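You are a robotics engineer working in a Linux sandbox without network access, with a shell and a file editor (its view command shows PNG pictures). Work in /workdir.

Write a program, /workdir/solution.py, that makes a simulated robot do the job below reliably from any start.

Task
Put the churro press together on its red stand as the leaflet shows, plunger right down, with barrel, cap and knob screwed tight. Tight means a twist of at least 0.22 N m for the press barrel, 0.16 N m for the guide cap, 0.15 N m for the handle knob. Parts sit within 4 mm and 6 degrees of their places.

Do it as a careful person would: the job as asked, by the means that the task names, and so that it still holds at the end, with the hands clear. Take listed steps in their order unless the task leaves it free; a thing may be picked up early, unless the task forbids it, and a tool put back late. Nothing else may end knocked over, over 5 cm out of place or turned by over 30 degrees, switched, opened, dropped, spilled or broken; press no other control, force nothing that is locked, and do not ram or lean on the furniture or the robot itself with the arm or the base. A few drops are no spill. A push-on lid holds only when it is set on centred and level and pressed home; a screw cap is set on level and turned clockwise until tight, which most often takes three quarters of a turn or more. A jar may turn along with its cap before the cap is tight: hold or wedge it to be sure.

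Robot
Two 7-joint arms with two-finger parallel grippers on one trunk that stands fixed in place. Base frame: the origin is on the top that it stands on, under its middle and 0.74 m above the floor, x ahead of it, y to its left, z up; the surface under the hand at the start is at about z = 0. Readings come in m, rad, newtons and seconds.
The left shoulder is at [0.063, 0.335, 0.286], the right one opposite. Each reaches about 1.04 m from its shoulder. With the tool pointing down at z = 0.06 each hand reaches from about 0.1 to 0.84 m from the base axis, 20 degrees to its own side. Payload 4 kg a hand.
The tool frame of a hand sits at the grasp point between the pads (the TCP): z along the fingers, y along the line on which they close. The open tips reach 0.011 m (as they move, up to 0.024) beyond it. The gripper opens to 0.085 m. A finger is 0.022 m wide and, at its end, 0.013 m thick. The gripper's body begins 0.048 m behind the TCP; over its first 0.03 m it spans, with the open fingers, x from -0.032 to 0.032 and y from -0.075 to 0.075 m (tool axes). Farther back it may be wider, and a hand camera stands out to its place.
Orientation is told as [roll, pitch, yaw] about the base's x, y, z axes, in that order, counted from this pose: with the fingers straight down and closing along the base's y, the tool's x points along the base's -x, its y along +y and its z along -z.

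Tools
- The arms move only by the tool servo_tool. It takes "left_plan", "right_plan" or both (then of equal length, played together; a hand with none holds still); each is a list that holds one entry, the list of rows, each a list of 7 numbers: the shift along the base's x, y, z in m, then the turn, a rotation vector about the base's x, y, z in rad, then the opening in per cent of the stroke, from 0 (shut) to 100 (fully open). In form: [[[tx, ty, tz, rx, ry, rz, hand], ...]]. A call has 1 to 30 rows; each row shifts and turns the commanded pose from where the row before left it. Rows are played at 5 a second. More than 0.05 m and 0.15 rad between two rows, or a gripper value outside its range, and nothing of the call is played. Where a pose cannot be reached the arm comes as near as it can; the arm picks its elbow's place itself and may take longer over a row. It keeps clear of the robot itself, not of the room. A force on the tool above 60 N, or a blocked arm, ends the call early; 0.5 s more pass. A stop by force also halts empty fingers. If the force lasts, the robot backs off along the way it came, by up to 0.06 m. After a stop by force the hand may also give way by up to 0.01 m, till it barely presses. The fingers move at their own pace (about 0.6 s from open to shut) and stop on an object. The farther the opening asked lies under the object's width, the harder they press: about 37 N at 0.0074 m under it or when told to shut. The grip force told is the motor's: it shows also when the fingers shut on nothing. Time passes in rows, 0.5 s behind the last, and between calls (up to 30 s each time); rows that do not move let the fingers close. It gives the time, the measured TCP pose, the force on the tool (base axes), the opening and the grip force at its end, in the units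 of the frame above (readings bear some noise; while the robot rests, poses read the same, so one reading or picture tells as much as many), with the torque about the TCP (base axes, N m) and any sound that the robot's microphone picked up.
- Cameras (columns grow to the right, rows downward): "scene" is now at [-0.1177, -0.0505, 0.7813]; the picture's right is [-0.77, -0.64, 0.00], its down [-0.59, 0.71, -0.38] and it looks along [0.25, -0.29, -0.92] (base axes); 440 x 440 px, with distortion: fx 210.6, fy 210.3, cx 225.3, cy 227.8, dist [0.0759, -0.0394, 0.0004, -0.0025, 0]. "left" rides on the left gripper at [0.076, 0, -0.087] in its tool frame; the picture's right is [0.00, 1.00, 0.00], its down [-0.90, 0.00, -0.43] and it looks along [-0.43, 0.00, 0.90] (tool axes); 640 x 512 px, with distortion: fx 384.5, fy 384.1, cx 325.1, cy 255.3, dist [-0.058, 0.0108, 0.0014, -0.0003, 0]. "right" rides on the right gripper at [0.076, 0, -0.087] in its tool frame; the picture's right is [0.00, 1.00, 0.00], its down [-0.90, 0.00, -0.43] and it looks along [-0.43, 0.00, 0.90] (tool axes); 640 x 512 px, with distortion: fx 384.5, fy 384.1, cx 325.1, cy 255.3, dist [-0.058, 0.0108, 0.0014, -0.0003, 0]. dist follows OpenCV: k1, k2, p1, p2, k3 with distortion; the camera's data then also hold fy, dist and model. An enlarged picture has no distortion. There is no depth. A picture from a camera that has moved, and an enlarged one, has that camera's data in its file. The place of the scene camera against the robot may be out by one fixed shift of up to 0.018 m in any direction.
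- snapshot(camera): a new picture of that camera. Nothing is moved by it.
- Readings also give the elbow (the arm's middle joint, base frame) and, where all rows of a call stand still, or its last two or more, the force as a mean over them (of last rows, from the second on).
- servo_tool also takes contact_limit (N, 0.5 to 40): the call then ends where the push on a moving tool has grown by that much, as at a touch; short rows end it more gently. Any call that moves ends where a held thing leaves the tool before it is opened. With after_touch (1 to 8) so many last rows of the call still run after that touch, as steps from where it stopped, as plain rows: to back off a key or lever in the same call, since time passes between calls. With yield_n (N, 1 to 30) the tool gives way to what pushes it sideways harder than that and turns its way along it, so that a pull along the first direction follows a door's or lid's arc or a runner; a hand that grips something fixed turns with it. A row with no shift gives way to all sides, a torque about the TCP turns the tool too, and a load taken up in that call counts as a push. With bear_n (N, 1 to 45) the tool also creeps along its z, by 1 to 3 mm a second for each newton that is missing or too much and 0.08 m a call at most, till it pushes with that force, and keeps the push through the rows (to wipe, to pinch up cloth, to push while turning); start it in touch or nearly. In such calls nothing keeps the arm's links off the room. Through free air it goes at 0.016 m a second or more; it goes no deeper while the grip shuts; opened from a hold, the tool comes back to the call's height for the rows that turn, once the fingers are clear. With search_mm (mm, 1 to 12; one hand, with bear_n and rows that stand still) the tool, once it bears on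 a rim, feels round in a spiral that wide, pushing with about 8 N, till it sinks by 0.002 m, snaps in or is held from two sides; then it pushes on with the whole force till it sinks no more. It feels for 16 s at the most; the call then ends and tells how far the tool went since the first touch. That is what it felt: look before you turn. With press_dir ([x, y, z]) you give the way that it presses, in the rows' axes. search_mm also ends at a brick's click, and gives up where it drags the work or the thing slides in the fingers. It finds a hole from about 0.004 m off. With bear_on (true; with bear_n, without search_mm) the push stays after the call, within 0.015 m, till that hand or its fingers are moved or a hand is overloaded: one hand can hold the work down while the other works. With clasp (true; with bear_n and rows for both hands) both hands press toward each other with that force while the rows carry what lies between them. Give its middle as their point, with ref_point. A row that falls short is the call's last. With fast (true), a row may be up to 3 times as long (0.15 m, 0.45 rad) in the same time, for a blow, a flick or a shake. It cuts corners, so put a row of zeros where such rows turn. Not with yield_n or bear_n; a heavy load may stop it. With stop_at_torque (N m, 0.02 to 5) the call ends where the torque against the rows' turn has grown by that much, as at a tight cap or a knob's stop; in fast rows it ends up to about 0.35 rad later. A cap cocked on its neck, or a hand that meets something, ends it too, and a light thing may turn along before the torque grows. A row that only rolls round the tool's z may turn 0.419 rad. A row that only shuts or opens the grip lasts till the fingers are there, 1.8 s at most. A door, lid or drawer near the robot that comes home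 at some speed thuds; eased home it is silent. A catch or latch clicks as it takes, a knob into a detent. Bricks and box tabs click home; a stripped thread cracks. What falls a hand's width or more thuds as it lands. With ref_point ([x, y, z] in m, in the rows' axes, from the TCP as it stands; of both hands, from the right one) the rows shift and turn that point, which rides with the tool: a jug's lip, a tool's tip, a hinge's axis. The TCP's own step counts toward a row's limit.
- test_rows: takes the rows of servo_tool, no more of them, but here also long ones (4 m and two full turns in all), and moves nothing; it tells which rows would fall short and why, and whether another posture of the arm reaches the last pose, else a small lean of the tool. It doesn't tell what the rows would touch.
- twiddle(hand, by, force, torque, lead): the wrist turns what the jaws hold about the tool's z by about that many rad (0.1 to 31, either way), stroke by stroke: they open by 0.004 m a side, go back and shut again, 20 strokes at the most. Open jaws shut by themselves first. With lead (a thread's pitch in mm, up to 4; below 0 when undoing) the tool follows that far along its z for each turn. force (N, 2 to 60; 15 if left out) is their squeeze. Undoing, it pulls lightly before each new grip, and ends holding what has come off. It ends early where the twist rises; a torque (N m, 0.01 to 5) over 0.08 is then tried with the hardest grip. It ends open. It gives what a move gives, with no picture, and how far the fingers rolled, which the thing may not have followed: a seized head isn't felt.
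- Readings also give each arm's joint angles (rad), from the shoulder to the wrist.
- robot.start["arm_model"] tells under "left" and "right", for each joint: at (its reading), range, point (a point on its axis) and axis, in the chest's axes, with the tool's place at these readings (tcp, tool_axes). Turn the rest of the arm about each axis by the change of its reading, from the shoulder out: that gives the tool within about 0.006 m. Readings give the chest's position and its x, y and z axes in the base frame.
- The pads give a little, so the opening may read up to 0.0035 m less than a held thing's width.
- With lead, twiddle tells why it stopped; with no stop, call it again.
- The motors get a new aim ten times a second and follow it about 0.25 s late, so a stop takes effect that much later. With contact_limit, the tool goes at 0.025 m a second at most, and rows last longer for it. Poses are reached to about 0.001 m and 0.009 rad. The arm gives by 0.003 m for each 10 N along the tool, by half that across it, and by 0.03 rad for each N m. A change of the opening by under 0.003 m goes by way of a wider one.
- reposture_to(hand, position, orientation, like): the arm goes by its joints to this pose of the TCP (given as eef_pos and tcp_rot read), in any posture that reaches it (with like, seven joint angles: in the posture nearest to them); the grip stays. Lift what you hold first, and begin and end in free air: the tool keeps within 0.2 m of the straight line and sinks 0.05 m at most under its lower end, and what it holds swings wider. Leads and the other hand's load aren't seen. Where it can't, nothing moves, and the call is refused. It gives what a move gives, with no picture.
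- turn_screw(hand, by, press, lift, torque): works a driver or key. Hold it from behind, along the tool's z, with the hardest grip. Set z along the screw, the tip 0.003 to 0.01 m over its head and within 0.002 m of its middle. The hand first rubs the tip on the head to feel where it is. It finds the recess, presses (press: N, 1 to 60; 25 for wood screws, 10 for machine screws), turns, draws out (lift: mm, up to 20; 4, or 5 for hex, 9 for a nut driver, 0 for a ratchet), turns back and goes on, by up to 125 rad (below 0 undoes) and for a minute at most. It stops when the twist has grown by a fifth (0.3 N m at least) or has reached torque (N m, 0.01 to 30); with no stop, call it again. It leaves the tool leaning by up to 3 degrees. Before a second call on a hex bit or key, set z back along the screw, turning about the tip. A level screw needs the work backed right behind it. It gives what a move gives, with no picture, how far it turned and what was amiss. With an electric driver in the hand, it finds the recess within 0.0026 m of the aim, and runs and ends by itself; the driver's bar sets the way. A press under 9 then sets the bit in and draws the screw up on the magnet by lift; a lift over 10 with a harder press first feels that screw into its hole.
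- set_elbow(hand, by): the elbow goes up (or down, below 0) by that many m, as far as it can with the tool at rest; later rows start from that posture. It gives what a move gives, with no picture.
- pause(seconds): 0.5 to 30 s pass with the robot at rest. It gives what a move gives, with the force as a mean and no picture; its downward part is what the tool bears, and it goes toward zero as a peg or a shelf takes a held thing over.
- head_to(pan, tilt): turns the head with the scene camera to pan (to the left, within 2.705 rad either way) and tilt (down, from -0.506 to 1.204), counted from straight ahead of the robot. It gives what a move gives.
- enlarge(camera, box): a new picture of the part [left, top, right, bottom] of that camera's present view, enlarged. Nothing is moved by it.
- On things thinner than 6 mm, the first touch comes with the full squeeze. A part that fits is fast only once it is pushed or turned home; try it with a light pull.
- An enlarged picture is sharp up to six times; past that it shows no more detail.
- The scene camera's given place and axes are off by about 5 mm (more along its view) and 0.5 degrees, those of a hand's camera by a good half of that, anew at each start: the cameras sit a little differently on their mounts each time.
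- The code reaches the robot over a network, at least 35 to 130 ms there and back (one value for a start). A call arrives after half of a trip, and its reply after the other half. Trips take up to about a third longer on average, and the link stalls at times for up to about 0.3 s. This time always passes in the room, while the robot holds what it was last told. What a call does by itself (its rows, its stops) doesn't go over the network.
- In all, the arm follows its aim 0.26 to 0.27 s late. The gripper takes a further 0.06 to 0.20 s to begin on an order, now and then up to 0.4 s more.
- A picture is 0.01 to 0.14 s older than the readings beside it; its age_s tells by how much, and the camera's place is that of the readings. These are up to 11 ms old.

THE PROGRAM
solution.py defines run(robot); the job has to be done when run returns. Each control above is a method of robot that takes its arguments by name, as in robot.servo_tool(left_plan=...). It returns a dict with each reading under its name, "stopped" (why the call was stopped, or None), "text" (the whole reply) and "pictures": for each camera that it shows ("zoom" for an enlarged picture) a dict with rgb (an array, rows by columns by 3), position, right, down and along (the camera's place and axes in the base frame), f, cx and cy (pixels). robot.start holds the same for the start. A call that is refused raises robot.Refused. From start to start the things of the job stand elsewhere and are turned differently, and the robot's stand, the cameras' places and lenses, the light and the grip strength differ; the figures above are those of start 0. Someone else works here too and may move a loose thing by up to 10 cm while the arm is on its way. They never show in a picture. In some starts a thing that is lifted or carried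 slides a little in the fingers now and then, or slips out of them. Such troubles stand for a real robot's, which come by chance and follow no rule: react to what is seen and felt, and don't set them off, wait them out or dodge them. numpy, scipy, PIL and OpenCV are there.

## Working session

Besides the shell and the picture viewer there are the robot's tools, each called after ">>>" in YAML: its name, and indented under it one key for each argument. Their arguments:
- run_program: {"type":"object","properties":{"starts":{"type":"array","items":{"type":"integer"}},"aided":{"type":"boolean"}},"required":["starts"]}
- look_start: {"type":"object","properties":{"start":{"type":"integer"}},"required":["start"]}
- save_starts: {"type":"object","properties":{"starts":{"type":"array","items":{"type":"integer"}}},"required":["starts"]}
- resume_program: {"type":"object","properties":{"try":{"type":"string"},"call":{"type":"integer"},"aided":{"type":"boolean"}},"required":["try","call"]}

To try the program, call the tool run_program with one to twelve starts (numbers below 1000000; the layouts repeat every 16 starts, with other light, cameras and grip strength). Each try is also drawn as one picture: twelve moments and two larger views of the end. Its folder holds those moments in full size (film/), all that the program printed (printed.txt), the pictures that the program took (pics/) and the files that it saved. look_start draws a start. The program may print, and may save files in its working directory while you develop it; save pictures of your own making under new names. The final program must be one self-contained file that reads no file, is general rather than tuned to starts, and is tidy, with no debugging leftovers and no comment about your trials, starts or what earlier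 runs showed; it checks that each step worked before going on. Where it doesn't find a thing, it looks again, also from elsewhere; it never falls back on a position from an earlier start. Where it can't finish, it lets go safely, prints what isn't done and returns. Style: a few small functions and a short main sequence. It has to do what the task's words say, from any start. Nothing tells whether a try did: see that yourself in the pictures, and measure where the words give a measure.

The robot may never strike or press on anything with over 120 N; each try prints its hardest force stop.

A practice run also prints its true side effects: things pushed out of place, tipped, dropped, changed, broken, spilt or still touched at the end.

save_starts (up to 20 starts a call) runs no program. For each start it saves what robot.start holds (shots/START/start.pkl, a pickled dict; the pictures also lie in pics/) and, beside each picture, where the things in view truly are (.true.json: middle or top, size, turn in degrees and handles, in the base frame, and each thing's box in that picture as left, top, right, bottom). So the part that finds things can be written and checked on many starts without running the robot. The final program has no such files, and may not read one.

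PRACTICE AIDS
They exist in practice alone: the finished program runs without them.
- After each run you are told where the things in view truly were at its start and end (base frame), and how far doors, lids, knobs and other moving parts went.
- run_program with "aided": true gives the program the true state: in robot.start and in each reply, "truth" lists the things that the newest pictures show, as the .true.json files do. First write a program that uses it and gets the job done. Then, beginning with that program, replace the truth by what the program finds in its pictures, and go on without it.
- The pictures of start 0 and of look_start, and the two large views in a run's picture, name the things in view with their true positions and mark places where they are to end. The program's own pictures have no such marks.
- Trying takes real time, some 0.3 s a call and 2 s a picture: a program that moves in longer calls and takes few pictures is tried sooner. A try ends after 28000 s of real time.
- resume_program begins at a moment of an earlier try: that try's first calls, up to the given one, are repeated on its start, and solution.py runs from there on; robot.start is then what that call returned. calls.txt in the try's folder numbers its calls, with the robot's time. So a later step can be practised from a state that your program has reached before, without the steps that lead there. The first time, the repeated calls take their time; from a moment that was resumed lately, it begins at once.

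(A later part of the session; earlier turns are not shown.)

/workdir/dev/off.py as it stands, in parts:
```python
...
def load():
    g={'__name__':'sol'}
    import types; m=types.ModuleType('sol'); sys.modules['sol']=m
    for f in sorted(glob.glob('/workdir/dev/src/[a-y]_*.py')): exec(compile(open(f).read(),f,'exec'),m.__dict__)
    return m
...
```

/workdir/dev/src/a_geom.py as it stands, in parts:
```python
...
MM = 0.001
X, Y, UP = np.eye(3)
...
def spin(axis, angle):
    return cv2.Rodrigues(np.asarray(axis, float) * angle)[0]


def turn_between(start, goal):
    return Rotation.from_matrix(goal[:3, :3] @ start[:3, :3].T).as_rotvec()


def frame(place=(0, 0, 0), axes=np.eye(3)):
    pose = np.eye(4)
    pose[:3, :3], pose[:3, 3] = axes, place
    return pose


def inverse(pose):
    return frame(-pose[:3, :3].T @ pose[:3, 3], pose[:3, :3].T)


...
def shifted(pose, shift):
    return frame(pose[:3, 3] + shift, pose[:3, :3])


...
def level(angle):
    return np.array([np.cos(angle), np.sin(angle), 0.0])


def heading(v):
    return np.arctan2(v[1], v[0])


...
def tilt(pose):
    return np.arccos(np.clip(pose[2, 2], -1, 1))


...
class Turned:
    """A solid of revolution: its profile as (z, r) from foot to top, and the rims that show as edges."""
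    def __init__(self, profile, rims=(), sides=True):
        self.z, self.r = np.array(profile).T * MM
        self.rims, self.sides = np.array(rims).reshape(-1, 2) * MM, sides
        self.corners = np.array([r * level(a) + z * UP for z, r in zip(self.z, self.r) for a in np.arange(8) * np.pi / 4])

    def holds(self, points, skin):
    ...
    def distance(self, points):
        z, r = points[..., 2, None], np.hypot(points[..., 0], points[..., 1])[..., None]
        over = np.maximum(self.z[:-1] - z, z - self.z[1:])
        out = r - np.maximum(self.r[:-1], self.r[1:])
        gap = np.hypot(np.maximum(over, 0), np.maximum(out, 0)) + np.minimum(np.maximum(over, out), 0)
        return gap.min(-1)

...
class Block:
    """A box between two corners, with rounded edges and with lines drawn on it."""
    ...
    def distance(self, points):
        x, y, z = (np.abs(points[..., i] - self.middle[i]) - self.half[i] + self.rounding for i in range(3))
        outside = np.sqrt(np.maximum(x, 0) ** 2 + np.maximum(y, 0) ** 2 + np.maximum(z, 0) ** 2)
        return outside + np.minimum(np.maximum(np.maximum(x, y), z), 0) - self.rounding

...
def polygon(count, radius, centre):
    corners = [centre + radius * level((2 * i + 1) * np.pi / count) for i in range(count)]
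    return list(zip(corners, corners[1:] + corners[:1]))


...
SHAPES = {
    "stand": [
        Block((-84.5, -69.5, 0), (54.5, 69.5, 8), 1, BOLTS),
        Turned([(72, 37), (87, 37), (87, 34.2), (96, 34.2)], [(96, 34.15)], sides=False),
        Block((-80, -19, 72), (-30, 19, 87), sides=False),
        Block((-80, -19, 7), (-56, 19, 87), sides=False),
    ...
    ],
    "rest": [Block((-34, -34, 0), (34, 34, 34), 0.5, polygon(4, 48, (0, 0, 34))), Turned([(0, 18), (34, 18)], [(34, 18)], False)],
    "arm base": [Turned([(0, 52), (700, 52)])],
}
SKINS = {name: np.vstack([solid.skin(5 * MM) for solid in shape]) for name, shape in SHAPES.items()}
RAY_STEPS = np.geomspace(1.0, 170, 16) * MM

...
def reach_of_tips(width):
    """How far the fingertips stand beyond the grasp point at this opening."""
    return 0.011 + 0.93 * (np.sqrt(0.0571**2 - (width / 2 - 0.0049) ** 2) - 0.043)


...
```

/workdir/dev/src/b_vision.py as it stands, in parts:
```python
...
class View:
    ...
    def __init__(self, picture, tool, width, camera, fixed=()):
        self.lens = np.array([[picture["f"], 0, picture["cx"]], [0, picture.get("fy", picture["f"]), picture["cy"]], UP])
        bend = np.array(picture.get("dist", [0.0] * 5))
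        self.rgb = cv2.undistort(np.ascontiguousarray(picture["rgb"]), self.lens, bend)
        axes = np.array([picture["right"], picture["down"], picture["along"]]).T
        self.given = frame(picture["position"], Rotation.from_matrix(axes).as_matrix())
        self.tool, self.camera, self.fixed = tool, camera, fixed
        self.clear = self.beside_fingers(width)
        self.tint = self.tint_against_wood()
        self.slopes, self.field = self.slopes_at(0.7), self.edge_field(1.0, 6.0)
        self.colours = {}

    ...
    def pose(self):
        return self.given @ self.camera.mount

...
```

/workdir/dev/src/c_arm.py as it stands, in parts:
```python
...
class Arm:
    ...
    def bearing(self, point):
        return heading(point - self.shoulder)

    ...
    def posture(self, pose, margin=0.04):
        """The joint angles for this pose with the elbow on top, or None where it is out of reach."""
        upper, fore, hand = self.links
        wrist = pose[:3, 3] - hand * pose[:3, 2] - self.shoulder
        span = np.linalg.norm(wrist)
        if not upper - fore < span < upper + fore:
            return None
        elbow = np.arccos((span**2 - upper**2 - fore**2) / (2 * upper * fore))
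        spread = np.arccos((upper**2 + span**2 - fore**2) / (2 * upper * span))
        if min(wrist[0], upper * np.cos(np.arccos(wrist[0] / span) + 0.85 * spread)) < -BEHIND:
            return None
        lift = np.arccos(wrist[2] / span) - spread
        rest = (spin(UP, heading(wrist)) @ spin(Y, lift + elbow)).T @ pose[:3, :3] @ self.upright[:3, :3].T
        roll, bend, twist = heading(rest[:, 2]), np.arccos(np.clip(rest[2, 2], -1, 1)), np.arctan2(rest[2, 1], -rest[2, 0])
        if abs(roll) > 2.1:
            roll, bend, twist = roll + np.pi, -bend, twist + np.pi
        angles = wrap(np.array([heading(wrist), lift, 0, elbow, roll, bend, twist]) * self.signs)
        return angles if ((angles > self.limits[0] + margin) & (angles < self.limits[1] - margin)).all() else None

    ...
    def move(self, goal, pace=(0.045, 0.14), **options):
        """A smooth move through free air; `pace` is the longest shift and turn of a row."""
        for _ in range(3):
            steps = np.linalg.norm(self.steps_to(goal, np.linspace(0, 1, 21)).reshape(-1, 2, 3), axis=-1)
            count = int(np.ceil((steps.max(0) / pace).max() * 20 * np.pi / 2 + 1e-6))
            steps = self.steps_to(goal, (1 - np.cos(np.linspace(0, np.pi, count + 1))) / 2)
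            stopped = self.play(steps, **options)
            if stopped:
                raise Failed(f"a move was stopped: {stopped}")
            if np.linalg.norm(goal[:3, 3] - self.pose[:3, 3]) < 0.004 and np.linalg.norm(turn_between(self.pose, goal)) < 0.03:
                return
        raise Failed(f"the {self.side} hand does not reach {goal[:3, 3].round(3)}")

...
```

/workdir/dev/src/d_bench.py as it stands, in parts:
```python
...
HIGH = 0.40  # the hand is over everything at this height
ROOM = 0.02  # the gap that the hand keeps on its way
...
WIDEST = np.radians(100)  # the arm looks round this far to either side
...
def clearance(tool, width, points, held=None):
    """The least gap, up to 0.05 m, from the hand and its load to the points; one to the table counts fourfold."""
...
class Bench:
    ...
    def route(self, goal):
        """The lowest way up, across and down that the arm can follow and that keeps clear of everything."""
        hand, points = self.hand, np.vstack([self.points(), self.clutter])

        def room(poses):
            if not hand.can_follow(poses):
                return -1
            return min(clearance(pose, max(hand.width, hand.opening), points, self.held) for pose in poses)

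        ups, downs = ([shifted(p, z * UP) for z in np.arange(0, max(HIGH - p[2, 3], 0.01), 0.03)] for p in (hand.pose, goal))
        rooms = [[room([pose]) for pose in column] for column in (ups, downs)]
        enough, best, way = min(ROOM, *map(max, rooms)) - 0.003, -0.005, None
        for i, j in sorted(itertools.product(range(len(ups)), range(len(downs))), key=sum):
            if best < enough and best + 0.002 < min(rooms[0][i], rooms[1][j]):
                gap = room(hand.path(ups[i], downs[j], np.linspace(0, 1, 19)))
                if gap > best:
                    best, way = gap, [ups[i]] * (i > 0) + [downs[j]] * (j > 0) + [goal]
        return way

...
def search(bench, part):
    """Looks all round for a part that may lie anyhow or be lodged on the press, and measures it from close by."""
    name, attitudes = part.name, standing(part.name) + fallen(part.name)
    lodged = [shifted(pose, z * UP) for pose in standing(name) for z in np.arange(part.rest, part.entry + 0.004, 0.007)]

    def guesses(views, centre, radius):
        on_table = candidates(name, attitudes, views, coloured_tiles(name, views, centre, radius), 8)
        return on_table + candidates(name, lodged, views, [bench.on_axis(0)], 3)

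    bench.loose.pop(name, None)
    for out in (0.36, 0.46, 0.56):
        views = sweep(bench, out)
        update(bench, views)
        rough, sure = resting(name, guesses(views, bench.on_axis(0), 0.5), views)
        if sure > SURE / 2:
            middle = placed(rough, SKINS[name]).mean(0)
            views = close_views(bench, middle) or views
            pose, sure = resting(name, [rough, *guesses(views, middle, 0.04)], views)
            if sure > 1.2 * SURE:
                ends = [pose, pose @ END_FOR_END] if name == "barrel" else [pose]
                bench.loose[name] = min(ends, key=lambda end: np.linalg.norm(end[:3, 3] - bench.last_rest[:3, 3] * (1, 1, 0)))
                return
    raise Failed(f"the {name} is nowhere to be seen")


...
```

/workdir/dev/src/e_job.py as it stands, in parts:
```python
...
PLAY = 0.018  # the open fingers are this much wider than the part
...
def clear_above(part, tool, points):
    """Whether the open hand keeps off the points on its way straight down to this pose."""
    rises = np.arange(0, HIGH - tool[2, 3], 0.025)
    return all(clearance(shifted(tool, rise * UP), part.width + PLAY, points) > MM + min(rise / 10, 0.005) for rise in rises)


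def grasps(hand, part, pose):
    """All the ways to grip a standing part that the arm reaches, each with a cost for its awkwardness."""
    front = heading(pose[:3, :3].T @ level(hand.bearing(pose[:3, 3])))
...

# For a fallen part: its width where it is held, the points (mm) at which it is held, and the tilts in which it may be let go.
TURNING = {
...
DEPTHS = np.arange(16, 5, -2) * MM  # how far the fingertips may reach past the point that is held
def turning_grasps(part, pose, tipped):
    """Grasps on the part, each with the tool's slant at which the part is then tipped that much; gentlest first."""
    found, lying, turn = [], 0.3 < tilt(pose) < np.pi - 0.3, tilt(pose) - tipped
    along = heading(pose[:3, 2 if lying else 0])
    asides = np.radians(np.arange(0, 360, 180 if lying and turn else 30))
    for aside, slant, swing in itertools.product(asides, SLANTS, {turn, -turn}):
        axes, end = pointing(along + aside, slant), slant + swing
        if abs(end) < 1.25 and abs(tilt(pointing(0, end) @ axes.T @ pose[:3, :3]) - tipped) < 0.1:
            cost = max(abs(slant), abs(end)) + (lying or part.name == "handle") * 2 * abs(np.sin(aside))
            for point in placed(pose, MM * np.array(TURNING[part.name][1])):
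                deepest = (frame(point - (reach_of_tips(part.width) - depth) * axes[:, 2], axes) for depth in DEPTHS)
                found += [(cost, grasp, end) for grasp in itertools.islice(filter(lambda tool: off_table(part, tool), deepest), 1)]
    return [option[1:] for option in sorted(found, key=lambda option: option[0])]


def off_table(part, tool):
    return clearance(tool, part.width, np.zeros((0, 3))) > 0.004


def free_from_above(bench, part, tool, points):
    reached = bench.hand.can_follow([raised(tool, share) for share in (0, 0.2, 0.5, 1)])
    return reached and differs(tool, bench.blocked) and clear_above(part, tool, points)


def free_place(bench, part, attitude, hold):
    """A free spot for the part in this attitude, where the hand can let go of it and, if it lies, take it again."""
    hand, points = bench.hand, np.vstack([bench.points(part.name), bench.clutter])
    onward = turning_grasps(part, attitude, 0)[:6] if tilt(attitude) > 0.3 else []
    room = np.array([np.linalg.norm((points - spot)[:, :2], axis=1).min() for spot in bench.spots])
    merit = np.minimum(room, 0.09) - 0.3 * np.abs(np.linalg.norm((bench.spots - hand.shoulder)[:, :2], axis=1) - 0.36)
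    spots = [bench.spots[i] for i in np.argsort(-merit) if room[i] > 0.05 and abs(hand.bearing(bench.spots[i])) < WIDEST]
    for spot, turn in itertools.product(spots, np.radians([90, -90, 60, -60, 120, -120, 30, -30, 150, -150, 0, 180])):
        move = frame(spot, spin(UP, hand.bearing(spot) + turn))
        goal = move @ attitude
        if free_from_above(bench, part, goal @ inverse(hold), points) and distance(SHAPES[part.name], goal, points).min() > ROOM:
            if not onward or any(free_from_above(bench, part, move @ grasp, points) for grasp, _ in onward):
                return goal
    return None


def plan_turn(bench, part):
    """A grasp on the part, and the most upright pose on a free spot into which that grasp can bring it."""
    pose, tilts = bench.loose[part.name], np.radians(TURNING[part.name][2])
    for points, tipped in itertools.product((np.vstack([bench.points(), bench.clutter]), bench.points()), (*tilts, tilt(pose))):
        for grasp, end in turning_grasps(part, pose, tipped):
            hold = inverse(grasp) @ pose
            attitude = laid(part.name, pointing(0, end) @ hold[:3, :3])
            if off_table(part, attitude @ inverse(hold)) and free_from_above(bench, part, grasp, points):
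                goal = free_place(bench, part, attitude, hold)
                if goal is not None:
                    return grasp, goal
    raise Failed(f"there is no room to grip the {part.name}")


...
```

```bash
cd /workdir; cp -r dev/src /tmp/src_v4; cat > /tmp/edit.py <<'EOF'
import re
def rep(f, a, b):
    p='/workdir/dev/src/'+f; s=open(p).read(); assert s.count(a)==1,(f,a,s.count(a)); open(p,'w').write(s.replace(a,b))
rep('a_geom.py','''        self.corners = np.array([r * level(a) + z * UP for z, r in zip(self.z, self.r) for a in np.arange(8) * np.pi / 4])
''','''        eighths = np.arange(8) * np.pi / 4
        self.corners = np.array([r * level(a) + z * UP for z, r in zip(self.z, self.r) for a in eighths])
''')
rep('a_geom.py','''    "rest": [Block((-34, -34, 0), (34, 34, 34), 0.5, polygon(4, 48, (0, 0, 34))), Turned([(0, 18), (34, 18)], [(34, 18)], False)],
''','''    "rest": [
        Block((-34, -34, 0), (34, 34, 34), 0.5, polygon(4, 48, (0, 0, 34))),
        Turned([(0, 18), (34, 18)], [(34, 18)], sides=False),
    ],
''')
rep('b_vision.py','''        self.lens = np.array([[picture["f"], 0, picture["cx"]], [0, picture.get("fy", picture["f"]), picture["cy"]], UP])
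''','''        fx, fy = picture["f"], picture.get("fy", picture["f"])
        self.lens = np.array([[fx, 0, picture["cx"]], [0, fy, picture["cy"]], UP])
''')
rep('c_arm.py','''        roll, bend, twist = heading(rest[:, 2]), np.arccos(np.clip(rest[2, 2], -1, 1)), np.arctan2(rest[2, 1], -rest[2, 0])
''','''        roll, bend, twist = heading(rest[:, 2]), tilt(rest), np.arctan2(rest[2, 1], -rest[2, 0])
''')
rep('c_arm.py','''            if np.linalg.norm(goal[:3, 3] - self.pose[:3, 3]) < 0.004 and np.linalg.norm(turn_between(self.pose, goal)) < 0.03:
''','''            off, askew = np.linalg.norm([goal[:3, 3] - self.pose[:3, 3], turn_between(self.pose, goal)], axis=1)
            if off < 0.004 and askew < 0.03:
''')
rep('d_bench.py','''        ups, downs = ([shifted(p, z * UP) for z in np.arange(0, max(HIGH - p[2, 3], 0.01), 0.03)] for p in (hand.pose, goal))
        rooms = [[room([pose]) for pose in column] for column in (ups, downs)]
''','''        def column(pose):
            return [shifted(pose, rise * UP) for rise in np.arange(0, max(HIGH - pose[2, 3], 0.01), 0.03)]

        ups, downs = column(hand.pose), column(goal)
        rooms = [[room([pose]) for pose in poses] for poses in (ups, downs)]
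''')
rep('d_bench.py','''                bench.loose[name] = min(ends, key=lambda end: np.linalg.norm(end[:3, 3] - bench.last_rest[:3, 3] * (1, 1, 0)))
''','''                stood = bench.last_rest[:3, 3] * (1, 1, 0)  # a toppled barrel has its foot nearer to here
                bench.loose[name] = min(ends, key=lambda end: np.linalg.norm(end[:3, 3] - stood))
''')
rep('e_job.py','''    rises = np.arange(0, HIGH - tool[2, 3], 0.025)
    return all(clearance(shifted(tool, rise * UP), part.width + PLAY, points) > MM + min(rise / 10, 0.005) for rise in rises)
''','''    return all(
        clearance(shifted(tool, rise * UP), part.width + PLAY, points) > MM + min(rise / 10, 0.005)
        for rise in np.arange(0, HIGH - tool[2, 3], 0.025)
    )
''')
rep('e_job.py','''# For a fallen part: its width where it is held, the points (mm) at which it is held, and the tilts in which it may be let go.''',
'''# For a fallen part: its width between the fingers, the points (mm) to hold it at, and the tilts to let it go in.''')
rep('e_job.py','''                deepest = (frame(point - (reach_of_tips(part.width) - depth) * axes[:, 2], axes) for depth in DEPTHS)
                found += [(cost, grasp, end) for grasp in itertools.islice(filter(lambda tool: off_table(part, tool), deepest), 1)]
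''','''                tools = (frame(point - (reach_of_tips(part.width) - depth) * axes[:, 2], axes) for depth in DEPTHS)
                deepest = next((tool for tool in tools if off_table(part, tool)), None)
                if deepest is not None:
                    found.append((cost, deepest, end))
''')
rep('e_job.py','''    spots = [bench.spots[i] for i in np.argsort(-merit) if room[i] > 0.05 and abs(hand.bearing(bench.spots[i])) < WIDEST]
    for spot, turn in itertools.product(spots, np.radians([90, -90, 60, -60, 120, -120, 30, -30, 150, -150, 0, 180])):
        move = frame(spot, spin(UP, hand.bearing(spot) + turn))
        goal = move @ attitude
        if free_from_above(bench, part, goal @ inverse(hold), points) and distance(SHAPES[part.name], goal, points).min() > ROOM:
            if not onward or any(free_from_above(bench, part, move @ grasp, points) for grasp, _ in onward):
                return goal
''','''    spots = [bench.spots[i] for i in np.argsort(-merit) if room[i] > 0.05]
    turns = np.radians([90, -90, 60, -60, 120, -120, 30, -30, 150, -150, 0, 180])
    for spot, turn in itertools.product(spots, turns):
        move = frame(spot, spin(UP, hand.bearing(spot) + turn))
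        goal = move @ attitude
        if (
            abs(hand.bearing(spot)) < WIDEST
            and free_from_above(bench, part, goal @ inverse(hold), points)
            and distance(SHAPES[part.name], goal, points).min() > ROOM
            and (not onward or any(free_from_above(bench, part, move @ grasp, points) for grasp, _ in onward))
        ):
            return goal
''')
rep('e_job.py','''    for points, tipped in itertools.product((np.vstack([bench.points(), bench.clutter]), bench.points()), (*tilts, tilt(pose))):
''','''    obstacles = np.vstack([bench.points(), bench.clutter]), bench.points()
    for points, tipped in itertools.product(obstacles, (*tilts, tilt(pose))):
''')
EOF
python3 /tmp/edit.py && dev/build.sh && awk 'length>120 {print FILENAME": "FNR": "$0}' dev/src/[a-e]*.py; cat dev/plan16.py | head -40; cat dev/mc.py | head -60
```

```text
1524 /workdir/solution.py
import sys; sys.path.insert(0,'/workdir/dev')
from mc import *
def setpose(p,w):
    h.readings['right_eef_pos']=p[:3,3]; h.readings['right_tcp_rot']=Rot.from_matrix(p[:3,:3]@S.FLIP).as_euler('xyz'); h.readings['right_width']=w
log=[]
def mv(p,*a,**k): log.append('m'); setpose(p,h.width)
def sw(p,*a,**k): log.append('S'); setpose(p,h.width)
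h.move=mv; h.swing=sw
def take():
    s=''.join(log); log.clear(); return s
for n in sorted(W):
    setup(n,0); line=f'{n:2d}'; t=time.time(); setpose(h.lookout(0,0.3,0.4),0.085)
    for p in P:
        try:
            f=b.loose[p.name][:3,3]; take()
            b.overlook(h.bearing(f), np.clip(np.linalg.norm((f - h.shoulder)[:2]) + 0.08, 0.28, 0.46)); n0=take().count('S')-1
            r=S.choose_grasp(b,p); h.opening=p.width+S.PLAY; b.travel(S.shifted(r,S.HOVER)); n1=take().count('S')
            line+=f" |{p.name[:3]} r{np.linalg.norm((f-b.hand.shoulder)[:2])*1e3:3.0f} l{np.degrees(np.arccos(min(1,-r[2,2]))):2.0f} t{np.degrees(S.wrap(S.heading(r[:3,0])-b.hand.bearing(f))):3.0f} c{1e3*S.clearance(r,p.width+S.PLAY,b.points(p.name)):2.0f}"
            b.held=(p.name,S.inverse(r)@b.loose.pop(p.name)); h.opening=0; setpose(h.pose,p.width)
            d=S.setting_direction(b,p,b.held[1],0.001); b.travel(S.over_press(b,b.held[1],p.entry+0.025,d)); n2=take().count('S')
            setpose(S.shifted(S.over_press(b,b.held[1],p.rest,d),S.HOVER),p.width+S.PLAY); b.held=None
            b.press[p.name]=S.frame(b.on_axis(p.home),S.spin(S.UP,S.heading(b.stand[:3,0])-0.6)); h.opening=S.STROKE
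            b.travel(S.shifted(S.grasp_pose(p,b.on_axis(p.home),h.bearing(b.on_axis(0))),S.HOVER))
            line+=f" d{d-h.bearing(b.on_axis(0)):.1f} {n0}{n1}{n2}{take().count('S')}"
        except (S.Failed,TypeError) as e: line+=f' | {e}'; b.held=None; b.loose.pop(p.name,None)
    print(line,round(time.time()-t,1))
import sys; sys.path.insert(0,'/workdir/dev')
from off import *
from collections import Counter,defaultdict
np.set_printoptions(suppress=True,linewidth=200)
class R: pass
R.start=pickle.load(open(sorted(glob.glob('/workdir/shots/*/start.pkl'))[0],'rb'))
b=S.Bench(R); h=b.hand
W=pickle.load(open('/workdir/dev/worlds2.pkl','rb')); P=[S.NOZZLE,S.BARREL,S.PLUNGER,S.CAP,S.HANDLE,S.KNOB]
def setup(n,k):
    st,loose,cl,sp=W[n]; b.press={'stand':st}; b.loose=dict(loose); b.clutter=cl; b.spots=sp
    for p in P[:k]: b.loose.pop(p.name); b.press[p.name]=S.frame(b.on_axis(p.home),S.spin(S.UP,S.heading(b.stand[:3,0])-0.6))
def random_pose(rng,n,k,tipped):
    p=P[k]; home=W[n][1][p.name][:3,3]*(1,1,0); pts=np.vstack([b.points(p.name),b.clutter])
    for _ in range(200):
        c=home+rng.uniform(0,1)**3*(b.on_axis(0)-home)+rng.uniform(0,0.1)*S.level(rng.uniform(0,7))
        pose=S.shifted(S.laid(p.name,S.spin(S.UP,rng.uniform(0,7))@S.spin(S.X,np.radians(tipped))),c)
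        if S.distance(S.SHAPES[p.name],pose,pts).min()>0.003 and np.linalg.norm((b.spots-c)[:,:2],axis=1).min()<0.045 and S.distance(S.SHAPES['stand'],b.stand,S.placed(pose,S.SKINS[p.name])).min()>0.001 and np.linalg.norm((c-h.shoulder)[:2])>0.07: return pose
def solve(k,pose):
    p=P[k]; trail=[]
    for r in range(5):
        b.loose[p.name]=pose
        if S.choose_grasp(b,p) is not None: return trail,True
        if p.name not in S.TURNING: return trail,False
        q=S.replace(p,width=S.TURNING[p.name][0],grip=0.01)
        try: g,goal=S.plan_turn(b,q)
        except S.Failed: return trail,False
        t=round(np.degrees(S.tilt(goal))); trail.append(t)
        settle={'cap':0 if t<=66 else 127 if t<170 else t,'nozzle':63 if t==75 else t,'knob':67 if t==80 else t}.get(p.name,t)
        pose=goal if settle==t else S.shifted(S.laid(p.name,S.spin(S.UP,S.heading(goal[:3,2]))@S.spin(S.Y,np.radians(settle))),S.placed(goal,S.SKINS[p.name]).mean(0)*(1,1,0))
    return trail,False
if __name__=='__main__':
    rng=np.random.default_rng(int(sys.argv[1])); res=defaultdict(Counter); tm=defaultdict(list); fails=[]; t00=time.time()
    for n in list(W)*9:
        if time.time()-t00>float(sys.argv[2]): break
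        for k in map(int,sys.argv[3]):
            p=P[k]
            for tipped in (0,)+S.RESTING_TILTS[p.name]:
                setup(n,k); pose=random_pose(rng,n,k,tipped)
                if pose is None: continue
                t0=time.time(); trail,ok=solve(k,pose); tm[p.name,tipped].append(time.time()-t0)
                res[p.name,tipped][(tuple(trail) if ok else ('FAIL',*trail))]+=1
                if not ok: fails.append((n,k,tipped,pose))
    for key in res: print(key,dict(res[key].most_common()),'t mean/max',np.mean(tm[key]).round(1),np.max(tm[key]).round(1))
    pickle.dump(fails,open(f'/tmp/fails{sys.argv[1]}.pkl','wb'))
```

```bash
cd /workdir; export OMP_NUM_THREADS=1; ulimit -v 3000000; (timeout 300 python3 dev/plan16.py | cut -c1-330 | head -20) & (timeout 200 python3 dev/mc.py 5 100 012345 | cut -c1-200); wait
```

```text
 0 |noz r256 l16 t 60 c41 d-0.0 0000 |bar r135 l22 t  0 c50 d-0.0 0000 |plu r262 l 0 t  0 c50 d-0.0 0000 |cap r294 l 0 t  0 c50 d-0.0 0000 |han r262 l 0 t-38 c18 d0.8 0000 |kno r347 l16 t-150 c48 d-0.0 0000 2.3
 1 |noz r381 l 0 t 30 c17 d-0.0 0000 |bar r399 l 0 t  0 c50 d-0.0 0000 |plu r152 l16 t 60 c27 d-0.0 0000 |cap r257 l 0 t  0 c39 d-0.0 0000 |han r144 l22 t-25 c18 d0.8 0000 |kno r307 l 0 t  0 c38 d-0.0 0000 1.4
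 2 |noz r292 l16 t 15 c37 d-0.0 0000 |bar r195 l 8 t  0 c50 d-0.0 0000 |plu r238 l 0 t  0 c50 d-0.0 0000 |cap r310 l 0 t  0 c46 d-0.0 0000 |han r285 l 8 t-70 c18 d0.8 0000 |kno r181 l16 t-30 c48 d-0.0 0000 2.2
 3 |noz r467 l 0 t  0 c19 d-0.0 0000 |bar r315 l 8 t 30 c48 d-0.0 0000 |plu r137 l16 t 30 c50 d-0.0 0000 |cap r 96 l34 t  0 c35 d-0.0 0000 |han r247 l 8 t-36 c18 d0.8 0000 |kno r166 l34 t 75 c15 d-0.0 0000 1.4
 4 |noz r381 l 0 t-30 c23 d-0.0 0000 |bar r406 l 0 t  0 c50 d-0.0 0000 |plu r115 l22 t 30 c38 d-0.0 0000 |cap r180 l16 t  0 c50 d-0.0 0000 |han r313 l 0 t-47 c14 d0.8 0000 |kno r 92 l34 t 30 c14 d-0.0 0000 1.7
 5 |noz r478 l 0 t  0 c30 d-0.0 0000 |bar r394 l 8 t  0 c50 d-0.0 0000 |plu r245 l16 t 60 c50 d-0.0 0000 |cap r216 l 8 t-15 c41 d-0.0 0000 |han r237 l34 t101 c17 d0.8 0000 |kno r130 l40 t 75 c14 d0.8 0000 2.0
 6 |noz r267 l28 t-45 c14 d-0.0 0000 |bar r150 l16 t  0 c43 d-0.0 0000 |plu r180 l 8 t  0 c50 d-0.0 0000 |cap r292 l 0 t  0 c50 d-0.0 0000 |han r304 l 0 t-71 c 7 d0.8 0000 |kno r235 l 8 t  0 c37 d-0.0 0000 2.9
 7 |noz r208 l16 t  0 c15 d-0.0 0000 |bar r136 l22 t  0 c50 d-0.0 0000 |plu r105 l22 t  0 c37 d-0.0 0000 |cap r328 l 0 t  0 c26 d-0.0 0000 |han r270 l28 t 59 c14 d0.8 0000 |kno r183 l16 t  0 c15 d-0.0 0000 2.7
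 8 |noz r 97 l40 t-60 c 3 d-0.0 0000 |bar r198 l 8 t  0 c50 d-0.0 0000 |plu r225 l 0 t  0 c50 d-0.0 0000 |cap r331 l 0 t  0 c50 d-0.0 0000 |han r285 l 8 t 61 c18 d0.8 0000 |kno r254 l 0 t  0 c49 d-0.0 0000 1.6
 9 |noz r309 l 0 t  0 c26 d-0.0 0000 |bar r409 l 0 t  0 c50 d-0.0 0000 |plu r107 l22 t  0 c39 d-0.0 0000 |cap r252 l 0 t  0 c42 d-0.0 0000 |han r361 l 8 t 64 c11 d0.8 0000 |kno r 92 l34 t 15 c23 d-0.0 0000 1.9
10 |noz r278 l16 t  0 c40 d-0.0 0000 |bar r108 l28 t  0 c49 d-0.0 0000 |plu r113 l22 t-30 c36 d-0.0 0000 |cap r316 l 0 t  0 c50 d-0.0 0000 |han r366 l 0 t-45 c18 d0.8 0000 |kno r287 l 0 t  0 c49 d-0.0 0000 1.7
11 |noz r512 l 0 t  0 c50 d-0.0 0000 |bar r359 l 0 t  0 c50 d-0.0 0000 |plu r106 l34 t 60 c16 d-0.0 0000 |cap r156 l22 t-45 c50 d-0.0 0000 |han r324 l 0 t-56 c18 d0.8 0000 |kno r247 l 8 t 15 c20 d-0.0 0000 1.7
12 |noz r403 l 0 t  0 c20 d-0.0 0000 |bar r325 l 8 t  0 c50 d-0.0 0000 |plu r186 l16 t 45 c50 d-0.0 0000 |cap r208 l 8 t  0 c50 d-0.0 0000 |han r365 l 0 t-61 c18 d0.8 0000 |kno r151 l22 t  0 c18 d-0.0 0000 1.5
13 |noz r510 l 0 t  0 c50 d-0.0 0000 |bar r339 l 0 t-30 c50 d-0.0 0000 |plu r 97 l28 t 15 c26 d-0.0 0000 |cap r334 l 0 t  0 c34 d-0.0 0000 |han r204 l16 t 48 c18 d0.8 0000 |kno r188 l16 t  0 c33 d-0.0 0000 1.5
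14 |noz r101 l46 t-30 c17 d-0.0 0000 |bar r172 l16 t  0 c50 d-0.0 0000 |plu r232 l 0 t  0 c50 d-0.0 0000 |cap r288 l 0 t  0 c35 d-0.0 0000 |han r295 l 8 t-77 c18 d0.8 0000 |kno r244 l 8 t  0 c49 d-0.0 0000 1.9
15 |noz r325 l16 t  0 c18 d-0.0 0000 |bar r190 l 8 t  0 c50 d-0.0 0000 |plu r200 l 8 t  0 c50 d-0.0 0000 |cap r323 l 0 t  0 c20 d-0.0 0000 |han r340 l 0 t-53 c16 d0.8 0000 |kno r270 l 0 t  0 c49 d-0.0 0000 1.6
('nozzle', 0) {(): 8} t mean/max 0.1 0.3
('nozzle', 63) {(0,): 7, (63, 0): 1} t mean/max 0.5 1.3
('nozzle', 104) {(63, 0): 5, (0,): 2, (104, 0): 1} t mean/max 0.7 1.3
('nozzle', 180) {(75, 0): 5, (104, 0): 2, (63, 0): 1} t mean/max 1.8 4.2
('barrel', 0) {(): 8} t mean/max 0.0 0.0
('barrel', 90) {(90, 0): 4, ('FAIL',): 3, (0,): 1} t mean/max 1.2 2.3
('plunger', 0) {(): 8} t mean/max 0.0 0.1
('plunger', 97) {(97, 0): 4, ('FAIL',): 3, (0,): 1} t mean/max 2.2 4.4
('cap', 0) {(): 8} t mean/max 0.1 0.1
('cap', 90) {(20,): 5, (90, 40): 1, (40,): 1, (65,): 1} t mean/max 0.5 1.2
('cap', 127) {(40,): 3, (20,): 3, (127, 20): 2} t mean/max 0.5 1.0
('cap', 180) {(65,): 7, (90, 40): 1} t mean/max 1.0 1.4
('handle', 0) {(): 8} t mean/max 0.0 0.1
('knob', 0) {(): 8} t mean/max 0.1 0.4
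('knob', 67) {(0,): 4, (67, 0): 3, ('FAIL',): 1} t mean/max 1.2 3.9
('knob', 90) {(90, 0): 4, (67, 0): 2, (0,): 2} t mean/max 1.1 2.4
('knob', 180) {(67, 0): 5, ('FAIL',): 2, (80, 0): 1} t mean/max 2.0 5.0
```

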